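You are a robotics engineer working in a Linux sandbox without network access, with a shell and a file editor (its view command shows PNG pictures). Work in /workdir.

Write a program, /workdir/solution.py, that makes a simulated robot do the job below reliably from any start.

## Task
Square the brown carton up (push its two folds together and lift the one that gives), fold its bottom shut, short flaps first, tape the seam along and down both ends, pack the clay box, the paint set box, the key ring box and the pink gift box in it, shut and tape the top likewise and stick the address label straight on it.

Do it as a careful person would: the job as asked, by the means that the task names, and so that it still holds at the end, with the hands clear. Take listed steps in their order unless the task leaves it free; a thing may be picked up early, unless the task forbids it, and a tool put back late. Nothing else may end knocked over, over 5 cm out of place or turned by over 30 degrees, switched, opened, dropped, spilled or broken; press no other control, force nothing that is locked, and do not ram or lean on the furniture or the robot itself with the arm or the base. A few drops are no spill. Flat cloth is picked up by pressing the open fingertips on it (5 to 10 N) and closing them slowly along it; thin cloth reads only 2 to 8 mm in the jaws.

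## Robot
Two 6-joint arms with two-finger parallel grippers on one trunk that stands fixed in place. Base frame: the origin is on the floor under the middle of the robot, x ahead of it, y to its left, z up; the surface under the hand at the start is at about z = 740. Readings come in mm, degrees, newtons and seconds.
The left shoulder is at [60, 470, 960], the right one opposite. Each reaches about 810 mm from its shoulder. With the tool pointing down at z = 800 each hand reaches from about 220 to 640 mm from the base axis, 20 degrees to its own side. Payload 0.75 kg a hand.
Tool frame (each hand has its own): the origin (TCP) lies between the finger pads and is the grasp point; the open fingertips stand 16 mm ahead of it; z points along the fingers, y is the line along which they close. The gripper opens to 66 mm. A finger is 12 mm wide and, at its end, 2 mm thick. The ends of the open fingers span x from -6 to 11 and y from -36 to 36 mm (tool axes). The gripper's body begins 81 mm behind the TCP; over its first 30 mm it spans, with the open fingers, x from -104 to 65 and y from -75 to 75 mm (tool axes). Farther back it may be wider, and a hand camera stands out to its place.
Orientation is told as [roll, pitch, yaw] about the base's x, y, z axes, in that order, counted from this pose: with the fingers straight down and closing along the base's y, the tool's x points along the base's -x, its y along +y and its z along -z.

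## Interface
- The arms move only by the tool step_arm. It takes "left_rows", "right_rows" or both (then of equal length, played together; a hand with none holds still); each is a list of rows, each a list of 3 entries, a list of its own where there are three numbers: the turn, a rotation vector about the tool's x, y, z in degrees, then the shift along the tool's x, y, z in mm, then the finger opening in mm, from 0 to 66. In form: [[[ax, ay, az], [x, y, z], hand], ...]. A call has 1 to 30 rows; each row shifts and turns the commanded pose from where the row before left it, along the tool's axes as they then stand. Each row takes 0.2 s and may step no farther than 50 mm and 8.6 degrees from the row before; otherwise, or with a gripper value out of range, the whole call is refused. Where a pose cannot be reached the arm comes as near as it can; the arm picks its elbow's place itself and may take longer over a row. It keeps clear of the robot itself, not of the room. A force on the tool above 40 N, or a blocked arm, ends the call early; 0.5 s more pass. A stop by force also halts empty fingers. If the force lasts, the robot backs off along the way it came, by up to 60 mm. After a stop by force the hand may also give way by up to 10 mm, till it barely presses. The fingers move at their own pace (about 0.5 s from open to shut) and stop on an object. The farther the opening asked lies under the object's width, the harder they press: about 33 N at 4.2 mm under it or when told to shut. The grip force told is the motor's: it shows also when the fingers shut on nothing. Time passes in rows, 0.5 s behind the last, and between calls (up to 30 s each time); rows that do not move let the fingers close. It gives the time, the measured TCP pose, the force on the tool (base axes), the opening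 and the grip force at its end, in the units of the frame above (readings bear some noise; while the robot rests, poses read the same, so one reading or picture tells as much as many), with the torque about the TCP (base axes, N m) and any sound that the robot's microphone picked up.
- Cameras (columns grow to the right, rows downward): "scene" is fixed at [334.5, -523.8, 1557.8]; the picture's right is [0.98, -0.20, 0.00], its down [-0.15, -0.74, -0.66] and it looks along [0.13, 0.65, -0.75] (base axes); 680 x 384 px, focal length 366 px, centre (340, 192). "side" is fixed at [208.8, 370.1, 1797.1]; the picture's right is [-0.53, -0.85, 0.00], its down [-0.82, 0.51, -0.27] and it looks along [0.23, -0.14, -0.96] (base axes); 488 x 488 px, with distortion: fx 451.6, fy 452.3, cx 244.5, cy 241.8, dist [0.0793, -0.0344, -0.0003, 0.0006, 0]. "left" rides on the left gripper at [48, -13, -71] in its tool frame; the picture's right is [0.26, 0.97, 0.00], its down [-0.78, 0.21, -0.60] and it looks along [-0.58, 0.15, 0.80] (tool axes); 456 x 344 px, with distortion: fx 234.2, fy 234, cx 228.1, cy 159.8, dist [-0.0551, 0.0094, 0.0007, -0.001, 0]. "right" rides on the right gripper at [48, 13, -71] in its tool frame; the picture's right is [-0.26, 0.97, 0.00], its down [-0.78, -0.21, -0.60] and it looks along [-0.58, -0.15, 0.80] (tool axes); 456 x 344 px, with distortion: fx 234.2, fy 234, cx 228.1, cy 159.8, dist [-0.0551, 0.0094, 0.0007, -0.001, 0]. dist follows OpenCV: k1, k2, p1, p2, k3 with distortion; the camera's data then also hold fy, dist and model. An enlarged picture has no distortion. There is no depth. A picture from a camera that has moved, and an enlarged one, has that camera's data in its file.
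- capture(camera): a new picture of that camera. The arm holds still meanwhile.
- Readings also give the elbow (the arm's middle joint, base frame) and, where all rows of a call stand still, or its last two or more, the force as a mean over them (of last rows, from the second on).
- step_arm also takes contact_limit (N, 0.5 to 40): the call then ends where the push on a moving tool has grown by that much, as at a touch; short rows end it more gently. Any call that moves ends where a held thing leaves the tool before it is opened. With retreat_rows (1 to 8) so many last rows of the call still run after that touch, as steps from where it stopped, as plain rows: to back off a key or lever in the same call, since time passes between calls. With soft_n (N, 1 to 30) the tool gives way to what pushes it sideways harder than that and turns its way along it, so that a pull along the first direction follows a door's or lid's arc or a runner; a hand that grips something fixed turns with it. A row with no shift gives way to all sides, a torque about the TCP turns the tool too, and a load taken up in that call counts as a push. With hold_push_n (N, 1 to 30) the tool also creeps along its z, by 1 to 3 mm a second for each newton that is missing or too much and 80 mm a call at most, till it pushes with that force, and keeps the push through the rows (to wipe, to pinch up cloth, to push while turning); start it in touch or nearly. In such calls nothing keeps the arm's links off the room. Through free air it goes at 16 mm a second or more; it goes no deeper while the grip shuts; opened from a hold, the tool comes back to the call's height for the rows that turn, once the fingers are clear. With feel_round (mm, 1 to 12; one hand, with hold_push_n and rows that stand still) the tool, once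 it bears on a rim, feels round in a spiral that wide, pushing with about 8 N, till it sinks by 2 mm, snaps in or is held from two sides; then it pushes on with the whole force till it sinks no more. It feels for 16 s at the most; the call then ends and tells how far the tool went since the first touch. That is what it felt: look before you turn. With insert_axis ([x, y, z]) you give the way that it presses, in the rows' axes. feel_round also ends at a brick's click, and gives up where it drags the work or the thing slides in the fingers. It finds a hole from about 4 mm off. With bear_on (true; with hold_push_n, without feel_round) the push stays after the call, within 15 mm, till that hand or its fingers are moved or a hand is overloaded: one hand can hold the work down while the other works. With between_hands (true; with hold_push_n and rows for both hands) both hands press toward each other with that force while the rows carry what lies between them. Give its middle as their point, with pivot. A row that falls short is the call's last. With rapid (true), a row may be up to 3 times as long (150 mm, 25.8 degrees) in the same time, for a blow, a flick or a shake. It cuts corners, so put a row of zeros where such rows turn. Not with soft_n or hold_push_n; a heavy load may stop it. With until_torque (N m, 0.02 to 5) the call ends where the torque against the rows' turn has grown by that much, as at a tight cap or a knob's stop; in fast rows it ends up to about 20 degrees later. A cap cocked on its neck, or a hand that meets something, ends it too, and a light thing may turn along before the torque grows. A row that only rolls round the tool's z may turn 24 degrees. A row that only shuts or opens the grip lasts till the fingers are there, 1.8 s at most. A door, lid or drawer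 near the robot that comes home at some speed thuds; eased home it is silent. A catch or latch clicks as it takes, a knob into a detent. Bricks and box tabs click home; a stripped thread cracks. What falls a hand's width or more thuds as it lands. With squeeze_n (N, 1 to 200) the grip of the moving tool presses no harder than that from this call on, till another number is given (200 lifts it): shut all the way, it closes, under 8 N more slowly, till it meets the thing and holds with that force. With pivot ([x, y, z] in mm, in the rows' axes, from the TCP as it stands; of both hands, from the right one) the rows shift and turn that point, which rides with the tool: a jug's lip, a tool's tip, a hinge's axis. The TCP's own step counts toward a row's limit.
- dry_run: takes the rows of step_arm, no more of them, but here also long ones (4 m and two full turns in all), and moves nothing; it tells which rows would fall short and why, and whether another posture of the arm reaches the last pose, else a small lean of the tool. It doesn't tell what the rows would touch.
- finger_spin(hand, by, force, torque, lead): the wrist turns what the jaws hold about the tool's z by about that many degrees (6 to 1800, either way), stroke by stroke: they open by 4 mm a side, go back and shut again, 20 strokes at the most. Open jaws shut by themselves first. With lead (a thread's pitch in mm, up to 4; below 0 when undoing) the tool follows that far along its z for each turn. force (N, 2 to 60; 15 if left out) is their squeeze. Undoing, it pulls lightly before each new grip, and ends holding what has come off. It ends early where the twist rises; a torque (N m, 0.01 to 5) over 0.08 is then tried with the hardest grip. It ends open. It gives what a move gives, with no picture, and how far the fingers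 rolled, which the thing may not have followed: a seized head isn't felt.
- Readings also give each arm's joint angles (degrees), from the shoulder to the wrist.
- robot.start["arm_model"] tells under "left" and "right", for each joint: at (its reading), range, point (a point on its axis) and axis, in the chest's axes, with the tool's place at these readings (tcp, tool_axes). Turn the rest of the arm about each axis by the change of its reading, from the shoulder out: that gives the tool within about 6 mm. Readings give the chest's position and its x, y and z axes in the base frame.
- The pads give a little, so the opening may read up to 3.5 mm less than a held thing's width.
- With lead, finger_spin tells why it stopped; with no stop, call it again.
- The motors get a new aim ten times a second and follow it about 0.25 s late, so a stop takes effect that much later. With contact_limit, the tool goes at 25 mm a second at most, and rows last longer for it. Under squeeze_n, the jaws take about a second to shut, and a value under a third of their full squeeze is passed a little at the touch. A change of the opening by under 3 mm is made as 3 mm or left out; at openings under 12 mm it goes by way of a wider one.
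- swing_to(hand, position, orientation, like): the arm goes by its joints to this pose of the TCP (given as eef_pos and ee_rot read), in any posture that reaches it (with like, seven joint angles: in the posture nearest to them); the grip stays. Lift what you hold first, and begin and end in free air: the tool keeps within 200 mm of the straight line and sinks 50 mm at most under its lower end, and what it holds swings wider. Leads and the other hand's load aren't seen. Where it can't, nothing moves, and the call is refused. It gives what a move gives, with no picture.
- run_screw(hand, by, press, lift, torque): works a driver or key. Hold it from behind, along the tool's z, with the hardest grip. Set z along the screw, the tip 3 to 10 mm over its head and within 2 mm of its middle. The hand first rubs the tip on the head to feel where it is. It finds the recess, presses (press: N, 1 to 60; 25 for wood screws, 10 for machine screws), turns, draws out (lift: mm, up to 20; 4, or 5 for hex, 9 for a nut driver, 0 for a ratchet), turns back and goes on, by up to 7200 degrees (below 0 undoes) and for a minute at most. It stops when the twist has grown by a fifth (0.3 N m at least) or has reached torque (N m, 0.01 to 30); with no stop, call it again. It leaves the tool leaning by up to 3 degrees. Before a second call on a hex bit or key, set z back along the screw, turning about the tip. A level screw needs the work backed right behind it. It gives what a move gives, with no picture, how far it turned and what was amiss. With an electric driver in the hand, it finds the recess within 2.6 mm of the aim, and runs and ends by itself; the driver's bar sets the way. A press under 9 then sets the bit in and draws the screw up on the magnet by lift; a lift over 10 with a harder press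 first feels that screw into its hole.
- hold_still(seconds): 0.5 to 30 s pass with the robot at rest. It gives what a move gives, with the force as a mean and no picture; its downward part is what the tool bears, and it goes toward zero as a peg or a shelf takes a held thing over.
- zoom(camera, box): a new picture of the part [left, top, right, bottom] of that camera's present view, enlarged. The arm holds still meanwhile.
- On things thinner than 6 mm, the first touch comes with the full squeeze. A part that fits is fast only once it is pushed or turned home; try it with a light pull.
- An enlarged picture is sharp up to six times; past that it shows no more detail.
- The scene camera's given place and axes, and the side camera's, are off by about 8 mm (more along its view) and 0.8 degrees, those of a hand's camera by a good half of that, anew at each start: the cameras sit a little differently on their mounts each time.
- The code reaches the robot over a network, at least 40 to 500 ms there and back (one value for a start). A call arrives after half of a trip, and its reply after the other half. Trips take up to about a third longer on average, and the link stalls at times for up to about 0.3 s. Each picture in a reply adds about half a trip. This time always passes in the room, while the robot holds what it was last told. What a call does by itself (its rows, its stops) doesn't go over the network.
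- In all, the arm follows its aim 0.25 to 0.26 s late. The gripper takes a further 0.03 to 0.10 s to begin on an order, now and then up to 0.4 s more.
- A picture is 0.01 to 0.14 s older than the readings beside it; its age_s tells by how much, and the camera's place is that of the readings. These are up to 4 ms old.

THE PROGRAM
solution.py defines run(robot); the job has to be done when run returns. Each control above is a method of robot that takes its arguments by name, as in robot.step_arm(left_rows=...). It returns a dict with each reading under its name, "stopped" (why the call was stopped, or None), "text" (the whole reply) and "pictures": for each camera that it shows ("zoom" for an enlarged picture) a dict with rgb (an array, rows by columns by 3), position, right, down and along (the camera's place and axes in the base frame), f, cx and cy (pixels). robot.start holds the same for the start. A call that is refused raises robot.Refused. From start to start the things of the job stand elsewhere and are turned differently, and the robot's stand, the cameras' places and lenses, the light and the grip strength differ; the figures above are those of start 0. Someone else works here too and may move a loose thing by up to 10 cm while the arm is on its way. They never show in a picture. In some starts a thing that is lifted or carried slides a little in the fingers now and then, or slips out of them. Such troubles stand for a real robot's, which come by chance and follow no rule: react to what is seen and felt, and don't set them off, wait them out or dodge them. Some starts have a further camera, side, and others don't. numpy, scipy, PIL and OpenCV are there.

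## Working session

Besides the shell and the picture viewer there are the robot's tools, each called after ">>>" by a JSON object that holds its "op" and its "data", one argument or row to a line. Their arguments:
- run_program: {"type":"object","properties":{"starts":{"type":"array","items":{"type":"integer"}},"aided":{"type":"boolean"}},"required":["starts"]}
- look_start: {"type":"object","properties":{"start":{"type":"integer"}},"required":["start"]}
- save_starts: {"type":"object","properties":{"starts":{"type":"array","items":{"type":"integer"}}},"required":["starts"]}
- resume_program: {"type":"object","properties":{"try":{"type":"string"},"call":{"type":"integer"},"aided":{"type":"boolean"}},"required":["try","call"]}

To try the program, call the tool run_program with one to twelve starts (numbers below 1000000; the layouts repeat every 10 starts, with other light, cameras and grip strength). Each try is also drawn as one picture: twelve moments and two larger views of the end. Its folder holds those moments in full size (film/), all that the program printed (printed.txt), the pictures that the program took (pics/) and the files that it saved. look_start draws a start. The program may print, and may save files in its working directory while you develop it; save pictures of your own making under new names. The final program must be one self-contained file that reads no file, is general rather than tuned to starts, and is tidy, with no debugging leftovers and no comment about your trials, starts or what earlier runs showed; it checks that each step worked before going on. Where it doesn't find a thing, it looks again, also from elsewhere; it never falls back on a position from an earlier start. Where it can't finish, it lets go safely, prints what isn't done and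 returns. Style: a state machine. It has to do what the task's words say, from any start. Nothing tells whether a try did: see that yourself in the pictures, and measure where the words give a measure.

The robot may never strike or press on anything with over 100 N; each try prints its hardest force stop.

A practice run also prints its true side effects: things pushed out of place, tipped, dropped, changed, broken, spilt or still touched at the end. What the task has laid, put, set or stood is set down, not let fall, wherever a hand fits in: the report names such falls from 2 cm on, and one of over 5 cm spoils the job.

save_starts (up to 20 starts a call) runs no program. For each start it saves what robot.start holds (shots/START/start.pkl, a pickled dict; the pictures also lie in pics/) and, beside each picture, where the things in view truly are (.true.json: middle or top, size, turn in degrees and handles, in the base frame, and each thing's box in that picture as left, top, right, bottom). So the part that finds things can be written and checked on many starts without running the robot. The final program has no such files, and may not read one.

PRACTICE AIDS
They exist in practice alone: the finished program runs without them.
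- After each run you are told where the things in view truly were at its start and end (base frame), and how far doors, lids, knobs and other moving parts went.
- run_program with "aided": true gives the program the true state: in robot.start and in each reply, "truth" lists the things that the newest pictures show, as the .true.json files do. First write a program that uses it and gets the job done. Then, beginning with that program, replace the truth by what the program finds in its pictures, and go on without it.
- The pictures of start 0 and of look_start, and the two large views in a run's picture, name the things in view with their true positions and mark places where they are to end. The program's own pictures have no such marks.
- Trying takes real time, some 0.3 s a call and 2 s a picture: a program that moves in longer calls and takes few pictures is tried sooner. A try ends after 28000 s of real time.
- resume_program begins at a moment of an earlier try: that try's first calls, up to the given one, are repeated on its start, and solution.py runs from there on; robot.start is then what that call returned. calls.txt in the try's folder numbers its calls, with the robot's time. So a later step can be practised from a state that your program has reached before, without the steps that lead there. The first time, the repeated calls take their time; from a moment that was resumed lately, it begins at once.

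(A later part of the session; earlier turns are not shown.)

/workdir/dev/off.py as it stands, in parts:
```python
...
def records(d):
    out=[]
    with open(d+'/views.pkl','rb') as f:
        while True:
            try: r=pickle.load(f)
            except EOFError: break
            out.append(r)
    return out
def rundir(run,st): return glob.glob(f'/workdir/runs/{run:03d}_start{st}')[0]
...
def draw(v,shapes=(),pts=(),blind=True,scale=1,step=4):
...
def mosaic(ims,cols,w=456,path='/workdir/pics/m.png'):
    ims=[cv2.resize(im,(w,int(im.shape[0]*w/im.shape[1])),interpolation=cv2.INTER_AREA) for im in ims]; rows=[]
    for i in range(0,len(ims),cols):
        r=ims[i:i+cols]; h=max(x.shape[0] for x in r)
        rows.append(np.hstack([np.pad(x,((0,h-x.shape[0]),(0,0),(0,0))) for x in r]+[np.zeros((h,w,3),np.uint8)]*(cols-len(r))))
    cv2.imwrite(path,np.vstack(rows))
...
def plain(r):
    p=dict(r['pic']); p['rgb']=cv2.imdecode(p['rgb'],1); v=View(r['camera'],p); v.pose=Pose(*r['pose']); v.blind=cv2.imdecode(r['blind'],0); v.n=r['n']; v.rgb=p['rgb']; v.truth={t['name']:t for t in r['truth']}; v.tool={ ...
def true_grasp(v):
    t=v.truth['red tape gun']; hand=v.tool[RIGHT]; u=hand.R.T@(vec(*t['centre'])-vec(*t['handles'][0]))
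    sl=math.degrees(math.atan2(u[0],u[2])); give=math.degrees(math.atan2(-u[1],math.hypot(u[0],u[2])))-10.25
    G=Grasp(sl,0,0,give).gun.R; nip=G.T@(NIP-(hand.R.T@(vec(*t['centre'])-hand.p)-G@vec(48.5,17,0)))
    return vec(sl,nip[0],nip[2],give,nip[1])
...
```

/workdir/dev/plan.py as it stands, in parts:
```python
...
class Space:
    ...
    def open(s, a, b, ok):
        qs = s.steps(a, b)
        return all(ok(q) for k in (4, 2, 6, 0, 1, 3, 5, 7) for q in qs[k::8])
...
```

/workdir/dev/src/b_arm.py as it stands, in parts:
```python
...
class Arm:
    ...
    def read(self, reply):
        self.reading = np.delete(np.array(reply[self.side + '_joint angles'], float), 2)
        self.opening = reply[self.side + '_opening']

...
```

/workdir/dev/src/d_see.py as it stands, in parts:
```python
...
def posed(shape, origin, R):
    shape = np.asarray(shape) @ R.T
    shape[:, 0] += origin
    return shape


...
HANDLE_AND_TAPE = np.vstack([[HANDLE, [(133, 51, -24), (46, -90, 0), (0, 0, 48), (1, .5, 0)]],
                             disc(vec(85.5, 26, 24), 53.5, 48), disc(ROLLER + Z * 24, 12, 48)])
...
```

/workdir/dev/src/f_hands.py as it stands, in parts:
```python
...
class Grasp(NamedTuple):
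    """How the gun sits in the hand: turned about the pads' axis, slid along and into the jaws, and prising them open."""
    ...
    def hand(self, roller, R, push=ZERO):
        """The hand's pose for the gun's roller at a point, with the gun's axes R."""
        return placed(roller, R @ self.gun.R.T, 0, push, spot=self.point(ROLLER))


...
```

```bash
cd /workdir/dev; sed -n '/STATE fetch_gun/,/STATE tape_first_end/p' ../runs/111_start66/log.txt | head -14 | cut -c1-150; grep "grasp\|fit 1 \[ *[89]" ../runs/111_start66/log.txt | cut -c1-150; cat > /tmp/t.py <<'EOF'
exec(open('/workdir/dev/off.py').read())
R=records(rundir(111,66)); ims=[]
ns=[r['n'] for r in R if r['state'] in('tape_first_end','tape_seam')]; print(ns)
for r in R:
    if r['n'] in ns[:5]:
        v=plain(r); hand=v.tool[RIGHT]
        def model(x):
            gun = Grasp(*x).gun
            return posed(HANDLE_AND_TAPE, hand.p + hand.R @ gun.p, hand.R @ gun.R)
        tg=true_grasp(v) if 'red tape gun' in v.truth else None; print(v.n,v.camera,tg)
        ims.append(draw(v,[model((83,-2,-11,0))]+([model(tg[:4])] if tg is not None else []),blind=False,scale=1.4))
mosaic(ims,3,600)
EOF
python /tmp/t.py
```

```text
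154 STATE fetch_gun t 308.0 tries 0
156    fit 1 [ 404.1 -420.8    0.3  768. ] doubt [0.6 0.2 0.2 1.5] share 0.98 114
156    note tape gun [ 404.1 -420.8    0.3  768. ] [454.0, -405.0, 769.0] 0.0
158   L1626 r e[-0.2  0.4  0.2] o44.0 F[2 0 4] q[124  29]
159   L1628 r e[-0.6  0.4 -0.4] o21.8 F[0 0 3] q[124  29]
161   L1632 r e[-1.6  0.8 -2.5] o21.8 F[-8  4 -1] q[87 98]
162   L1634 r e[ 1.2 -0.4 -4.1] o21.8 F[  2  -2 -10] q[ 84 101]
163   L1635 r e[ 3.2  0.5 -3.6] o21.8 F[14  6  1] q[84 15]
164 STATE tape_first_end t 338.4 tries 0
258 STATE fetch_gun t 516.9 tries 0
260    fit 1 [ 413.1 -414.8   -0.6  767.7] doubt [0.6 0.2 0.2 1.5] share 0.99 115
260    note tape gun [ 413.1 -414.8   -0.6  767.7] [463.0, -399.0, 769.0] -1.0
262   L1626 r e[-1.7  0.9 -0.8] o44.0 F[-1  0  4] q[123  30]
263   L1627 r e[ 0.8  0.8 -0.7] o44.0 F[-6 -1  2] q[122  30]
166    fit 1 [83.1 -2.8 -9.7  0. ] doubt [0.7 0.8 2.4 0.1] share 0.38 70
167    grasp [83.1 -2.8 -9.7  0. ] true [90.2 -0.3 11.8 -0.3  0. ] o 21.8 grip 33.5
190    fit 1 [82.6 -2.8 -9.7  0. ] doubt [0.1 0.1 0.1 0.1] share 0.34 63
273    fit 1 [82.4 -3.4 -8.8 -0. ] doubt [0.4 0.6 1.  0.1] share 0.76 161
274    grasp [82.4 -3.4 -8.8  0. ] true [ 82.3   1.1 -10.2  -0.6   1.9] o 21.8 grip 33.2
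297    fit 1 [83.3 -3.4 -8.8  0. ] doubt [0.1 0.1 0.1 0.1] share 0.70 132
298    grasp [83.3 -3.4 -8.8  0. ] true [ 82.7   0.1 -10.7   0.2  -0.3] o 21.8 grip 33.3
302    fit 1 [83.1 -3.4 -8.8  0. ] doubt [0.1 0.1 0.1 0.1] share 0.79 196
303    grasp [83.1 -3.4 -8.8  0. ] true [ 83.   -0.7 -10.9   0.1  -0.8] o 21.8 grip 33.3
525    fit 1 [82.1 -6.  -9.6 -0. ] doubt [0.4 0.6 1.  0.1] share 0.78 161
526    grasp [82.1 -6.  -9.6  0. ] true [ 81.7  -0.1 -12.    0.2   0.5] o 21.8 grip 33.3
555    fit 1 [82.2 -6.  -9.6  0. ] doubt [0.1 0.1 0.1 0.1] share 0.76 149
556    grasp [82.2 -6.  -9.6  0. ] true [ 81.5   0.4 -12.1   0.3   0.2] o 21.8 grip 33.2
560    fit 1 [82.6 -6.  -9.6  0. ] doubt [0.1 0.1 0.1 0.1] share 0.72 208
561    grasp [82.6 -6.  -9.6  0. ] true [ 81.6  -1.3 -12.   -0.3  -1.4] o 21.8 grip 32.9
[166, 167, 190, 273, 274, 297, 298, 302, 303, 525, 526, 555, 556, 560, 561]
166 left [89.77 -0.39 12.17 -0.72  0.33]
167 right [90.24 -0.27 11.8  -0.34  0.04]
190 left [89.65 -0.48 11.6   0.55  0.34]
273 left [ 82.76   1.17 -10.59  -0.2    1.64]
274 right [ 82.3    1.13 -10.2   -0.58   1.93]
```

View /workdir/pics/m.png

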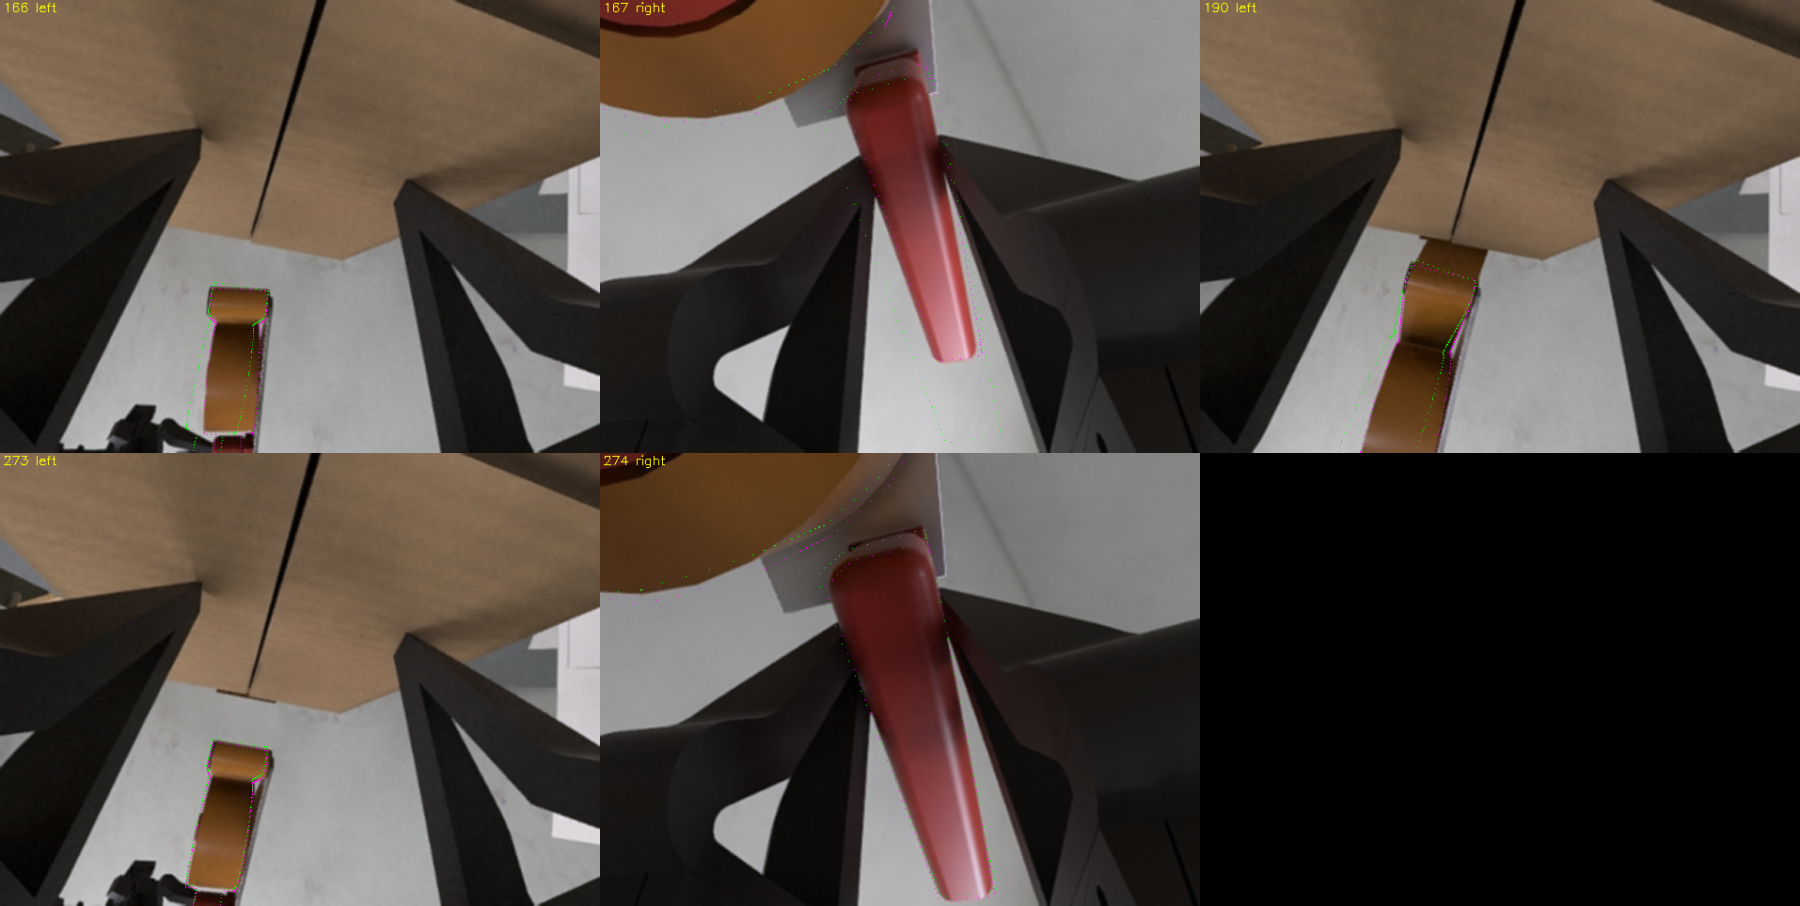

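```bash
cd /workdir/dev; wc -l src/*.py; cat mk.sh; cat wrap.py; cat wrap2.py
```

```text
  176 src/a_geo.py
  214 src/b_arm.py
  111 src/c_plan.py
  394 src/d_see.py
  166 src/e_rig.py
  151 src/f_hands.py
  747 src/g_job.py
    4 src/z_run.py
 1963 total
#!/bin/bash
cd /workdir/dev; cat src/*.py "$@" > ../solution.py


# ---- development wrapper ----
import pickle, os, sys, glob, time, traceback, io
np.set_printoptions(precision=1, suppress=True, linewidth=220)
class _U(pickle.Unpickler):
    def find_class(s, m, n): return globals()[n] if m == '_sol' else super().find_class(m, n)
import types
_m = types.ModuleType('_sol'); sys.modules['_sol'] = _m
for _k, _v in list(globals().items()):
    if isinstance(_v, (type, types.FunctionType)) and getattr(_v, '__module__', None) == globals().get('__name__', 'builtins') or _k in ('Pose', 'Fit', 'Edges'):
        _v.__module__ = '_sol'; setattr(_m, _k, _v)
_D = dict(n=0, truth={}, seen=[], state='', k=0, t=0)
_log = open('log.txt', 'a')
def log(*a): print(_D['n'], *a, file=_log, flush=True)
_call = Arms.call
def _dev_call(s, name, **kw):
    _D['n'] += 1
    try: r = _call(s, name, **kw)
    except Trouble as e:
        log('!!', name, type(e).__name__, e, [(a.side[0], a.pose.p) for a in s.arm.values()]); _notes(s.reply); raise
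    if 'time_s' in r: _D['t'] = r['time_s']; _notes(r)
    if r.get('pictures'):
        _D['pic'] = list(r['pictures'].values())[0]; _D['seen'] = r.get('truth', [])
        for t in _D['seen']: _D['truth'][t['name']] = t
    return r
def _notes(r):
    for ln in r['text'].split('\n'):
        if not ln.startswith(('left_', 'right_', 'time_s', 'chest', 'stops so far', 'head pan', 'right joints', 'left joints')) and ln != r['stopped']: log('  NOTE', ln[:200])
Arms.call = _dev_call
_prepared = Rig.prepared
def _dev_prepared(s, view):
    v = _prepared(s, view); v.n = _D['n']
    if "pic" in _D and "DRY" not in os.environ:
        p = dict(_D['pic']); p['rgb'] = cv2.imencode('.png', p['rgb'])[1]
        with open('views.pkl', 'ab') as f:
            pickle.dump(dict(n=_D['n'], state=_D['state'], camera=v.camera, pic=p, pose=tuple(v.pose[:2]), blind=cv2.imencode('.png', v.blind)[1], truth=_D['seen'],
                             reply={k: x for k, x in s.reply.items() if k not in ('pictures', 'truth', 'text', 'arm_model')}, tool={h: tuple(a.pose[:2]) for h, a in s.arm.items()}), f)
    return v
Rig.prepared = _dev_prepared
def rep(rig, tag, *hs):
    for h in hs or SIDES:
        a = rig.arm[h]; log(tag, h[0], 'p', a.pose.p, 'err', a.pose.p-a.aim.p, 'F', rig.reply[h+'_force'], 'o', a.opening, 'q', a.q.round())

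# ---- development driver ----
def _cart(c): return np.round(c.numbers, 1)
def _truth(*names):
    out = []
    for t in _D['seen']:
        n = t['name']
        if n == 'brown carton': out.append(f"C{t['centre']} y{t['yaw']} t{t['tilt']}")
        elif n.startswith('brown carton') and t.get('now'): out.append(''.join(w[0] for w in n.replace('back', 'Back').split()[2:])+'=%d' % t['now'])
        elif any(k in n for k in names) and 'centre' in t: out.append(f"{n[:9]}{t['centre']} y{t.get('yaw')} t{t.get('tilt')}")
    return ' '.join(out)
_fit = fit
def fit(views, model, x, *a, **k):
    r = _fit(views, model, x, *a, **k); log('   fit', len(views), r.x[:8], 'doubt', r.doubt[:4], 'share %.2f' % r.share, r.count); return r
_see = Job.see_carton
def _dev_see(s, *a, **k):
    try: return _see(s, *a, **k)
    finally: log('   truth', _truth())
Job.see_carton = _dev_see
_note = Job.note
def _dev_note(s, name, x):
    t = _D['truth'].get({GUN: 'red tape gun', BOARD: 'order ware board'}.get(name, name), {}); log('   note', name, x, t.get('centre'), t.get('yaw')); return _note(s, name, x)
Job.note = _dev_note
_part = Job.part_walls
def _dev_part(s):
    try: _part(s)
    finally: log('   table_error', s.table_error)
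Job.part_walls = _dev_part
_play = Arms.play
SLOW = {}
def _dev_play(s, paths, **k):
    n = SLOW.get(_D['state']); f = sys._getframe(1)
    if n and f.f_code.co_name != 'go_posture' and not k:
        count = max(map(len, paths.values()))
        for i in range(0, count, n):
            _dev_play1(s, {h: p[min(i, len(p)-1):i+n] for h, p in paths.items()})
            for cam in s.fixed: s.picture(cam) if cam == 'scene' else None
            log('      ', _truth()); s.close_ups(s.carton.block.centre+Z*80, 420)
    else: _dev_play1(s, paths, **k)
def _dev_play1(s, paths, **k):
    try: return _play(s, paths, **k)
    finally:
        f = sys._getframe(1); names = []
        while f and f.f_code.co_name not in (_D['state'], 'part_walls', 'press_wall', 'fold_long_flaps'): names.append(f.f_code.co_name); f = f.f_back
        if 'go_posture' not in names:
            log('  L%d' % (f.f_lineno if f else 0), *['%s e%s o%.1f F%s q%s' % (h[0], (s.arm[h].pose.p-s.arm[h].aim.p), s.arm[h].opening, np.round(s.reply[h+'_force']).astype(int), s.arm[h].q[[2, 4]].round().astype(int)) for h in paths])
Arms.play = _dev_play

STATES = 'calibrate survey slide square stand_up true_up crease realign shut fetch_gun tape_first_end tape_seam tape_last_end return_gun inspect_tape flip spread take_box put_box fetch_label see_label lay_label press_label recover'.split()
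_gaps = Job.tape_gaps
def _dev_gaps(s):
    g = _gaps(s); log('   gaps', g); return g
Job.tape_gaps = _dev_gaps
def _save(job, state):
    d = {k: (('M', v.__name__) if isinstance(v, types.MethodType) else v) for k, v in job.__dict__.items() if k not in ('robot', 'reply', 'fixed')}
    pickle.dump((d, state, {k: v for k, v in _D.items() if k != 'pic'}), open('ck_%d_%s_%.1f.pkl' % (_D['n'], state, _D['t']), 'wb'))
def _begin(robot):
    if robot.start.get('time_s', 0) > 0:
        job = Job.__new__(Job); job.robot = robot; job.reply = robot.start; job.__dict__.update({k: v for k, v in Job(type('R', (), dict(start=pickle.load(open(glob.glob('/workdir/runs/*/start.pkl')[0], 'rb'))))).__dict__.items() if k not in ('robot', 'reply')})
        fs = [f for f in sorted(glob.glob('/workdir/runs/*/ck_*_*.pkl'), key=os.path.getmtime) if abs(float(f.split('_')[-1][:-4])-robot.start['time_s']) < 4]
        def _miss(f):
            try: a = pickle.load(open(f, 'rb'))[0]['arm']
            except Exception: return 1e9
            return sum(np.abs(a[h].reading-np.delete(robot.start[h+'_joint angles'], 2)).sum() for h in SIDES)+abs(float(f.split('_')[-1][:-4])-robot.start['time_s'])*.3
        fs = sorted(fs, key=lambda f: -_miss(f))
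        d, state, D = pickle.load(open(fs[-1], 'rb')); _D.update(D); log('resumed', fs[-1])
        job.__dict__.update({k: getattr(job, v[1]) if isinstance(v, tuple) and len(v) == 2 and isinstance(v[0], str) and v[0] == 'M' else v for k, v in d.items()})
        if 'fixed' not in d: job.fixed = {n: View(n, p) for n, p in pickle.load(open(_D['start'], 'rb'))['pictures'].items() if n not in SIDES}
        else: _D['start'] = sorted(glob.glob('/workdir/runs/*_' + os.path.dirname(fs[-1]).split('_')[-1] + '/start.pkl'))[-1]
        if 'packed' in d: job.unpacked = [b for b in BOXES if b not in d['packed']]
        job.state = getattr(job, {'pack': 'take_box'}.get(state, state)); return job
    job = Job(robot); pickle.dump(dict(robot.start), open('start.pkl', 'wb')); _D['start'] = os.path.abspath('start.pkl')
    return job
class _Halt(Exception): pass
def _hook(name):
    f = getattr(Job, name)
    def g(s):
        _D['state'] = name; log('STATE', name, 't', _D['t'], 'tries', s.tries)
        if _D['n']: _save(s, name)
        if name == STOP or (name, s.carton and s.carton.stance) == STOP or _D.get('fails', 0) > MAXFAIL: raise _Halt
        try: return f(s)
        except Exception as e:
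            log('FAILED', name, repr(e), traceback.format_exc().split('\n')[-8:] if not isinstance(e, Trouble) else ''); _D['fails'] = _D.get('fails', 0)+1
            raise
    g.__name__ = name; setattr(Job, name, g)
import re
for _n in STATES: _hook(_n)
MAXFAIL = 3
def run(robot):
    job = _begin(robot); _D['fails'] = 0
    try: job.run()
    except _Halt: pass
    except Exception as e: print('CRASH', repr(e)[:200]); log(traceback.format_exc())
    try:
        for cam in job.fixed: job.picture(cam); log('END', _truth('box', 'label', 'gun'))
        if job.carton: job.close_ups(job.carton.block.centre, 520)
    except Exception as e: log(repr(e))
    print('ended in', _D['state'])
STOP = None
def _true_grasp(s):
    t = _D['truth'].get('red tape gun')
    if not t or 'DRY' in os.environ: return None
    hand = s.right.pose; v = hand.R.T@(vec(*t['centre'])-vec(*t['handles'][0]))
    sl = math.degrees(math.atan2(v[0], v[2])); give = math.degrees(math.atan2(-v[1], math.hypot(v[0], v[2])))-10.25
    G = Grasp(sl, 0, 0, give).gun.R; nip = G.T@(NIP-(hand.R.T@(vec(*t['centre'])-hand.p)-G@vec(48.5, 17, 0)))
    return vec(sl, nip[0], nip[2], give, nip[1])
_see_grasp = Job.see_grasp
def _dev_see_grasp(s, *a):
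    _see_grasp(s, *a); s.picture(RIGHT); t = _true_grasp(s); log('   grasp', np.array(s.grasp), 'true', t, 'o', s.right.opening, 'grip', s.reply['right_grip_force'])
    if TRUE_GRASP and t is not None: s.hold_gun(Grasp(*t[:3]))
Job.see_grasp = _dev_see_grasp
TRUE_GRASP = TRUE_ROLLER = False
_roll = Job.roll
def _dev_roll(s, *a, **k):
    _roll(s, *a, **k); c = s.carton; r = s.right.point(s.right.spot)-c.centre
    rip = 'RIP'*s.heard('rip'); tr = ''; reply = s.reply
    if TRUE_ROLLER and 'DRY' not in os.environ and (norm(s.right.aim.push) > 3 or len(a) > 2):
        s.picture('scene'); t = _true_grasp(s); G = Grasp(*t[:4]); p = s.right.point(G.point(ROLLER)+G.gun.R@(-Y*t[4]))-c.centre
        T = _D['truth']; a_, b_ = (vec(*T['brown carton %s wall' % k]['centre'])-c.centre for k in ('left', 'right'))
        seam = np.interp(p@c.t, (b_@c.t, a_@c.t), (b_@c.w, a_@c.w)); seen = {t['name'] for t in _D['seen']}
        tr = 'TRUE s %.0f w %.0f z %.0f sl %.1f give %.1f slid %.0f' % (p@c.t-(a_+b_)@c.t/2, p@c.w-seam, p[2]-c.top, t[0], t[3], t[1])
        tr += ' seam %.0f,%.0f ds %.0f' % (b_@c.w, a_@c.w, (a_+b_)@c.t/2)+''.join(' !'+k[-9:-5] for k in ('red tape gun', 'brown carton left wall', 'brown carton right wall') if k not in seen)
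    s.reply = reply
    if 'DRY' not in os.environ: log('      roller s %.0f w %.0f z %.0f' % (r@c.t, r@c.w, r[2]-c.top), 'aim', np.array(a[-1][:3], float), 'push %.1f F %.1f' % (norm(s.right.aim.push), abs(s.right.pressing(c.t))), 'give %.1f' % s.grasp.give, 'dq', (s.right.q-s.right.posture)[[0, 1, 5]], 'o', s.right.opening, tr, rip)
Job.roll = _dev_roll
```

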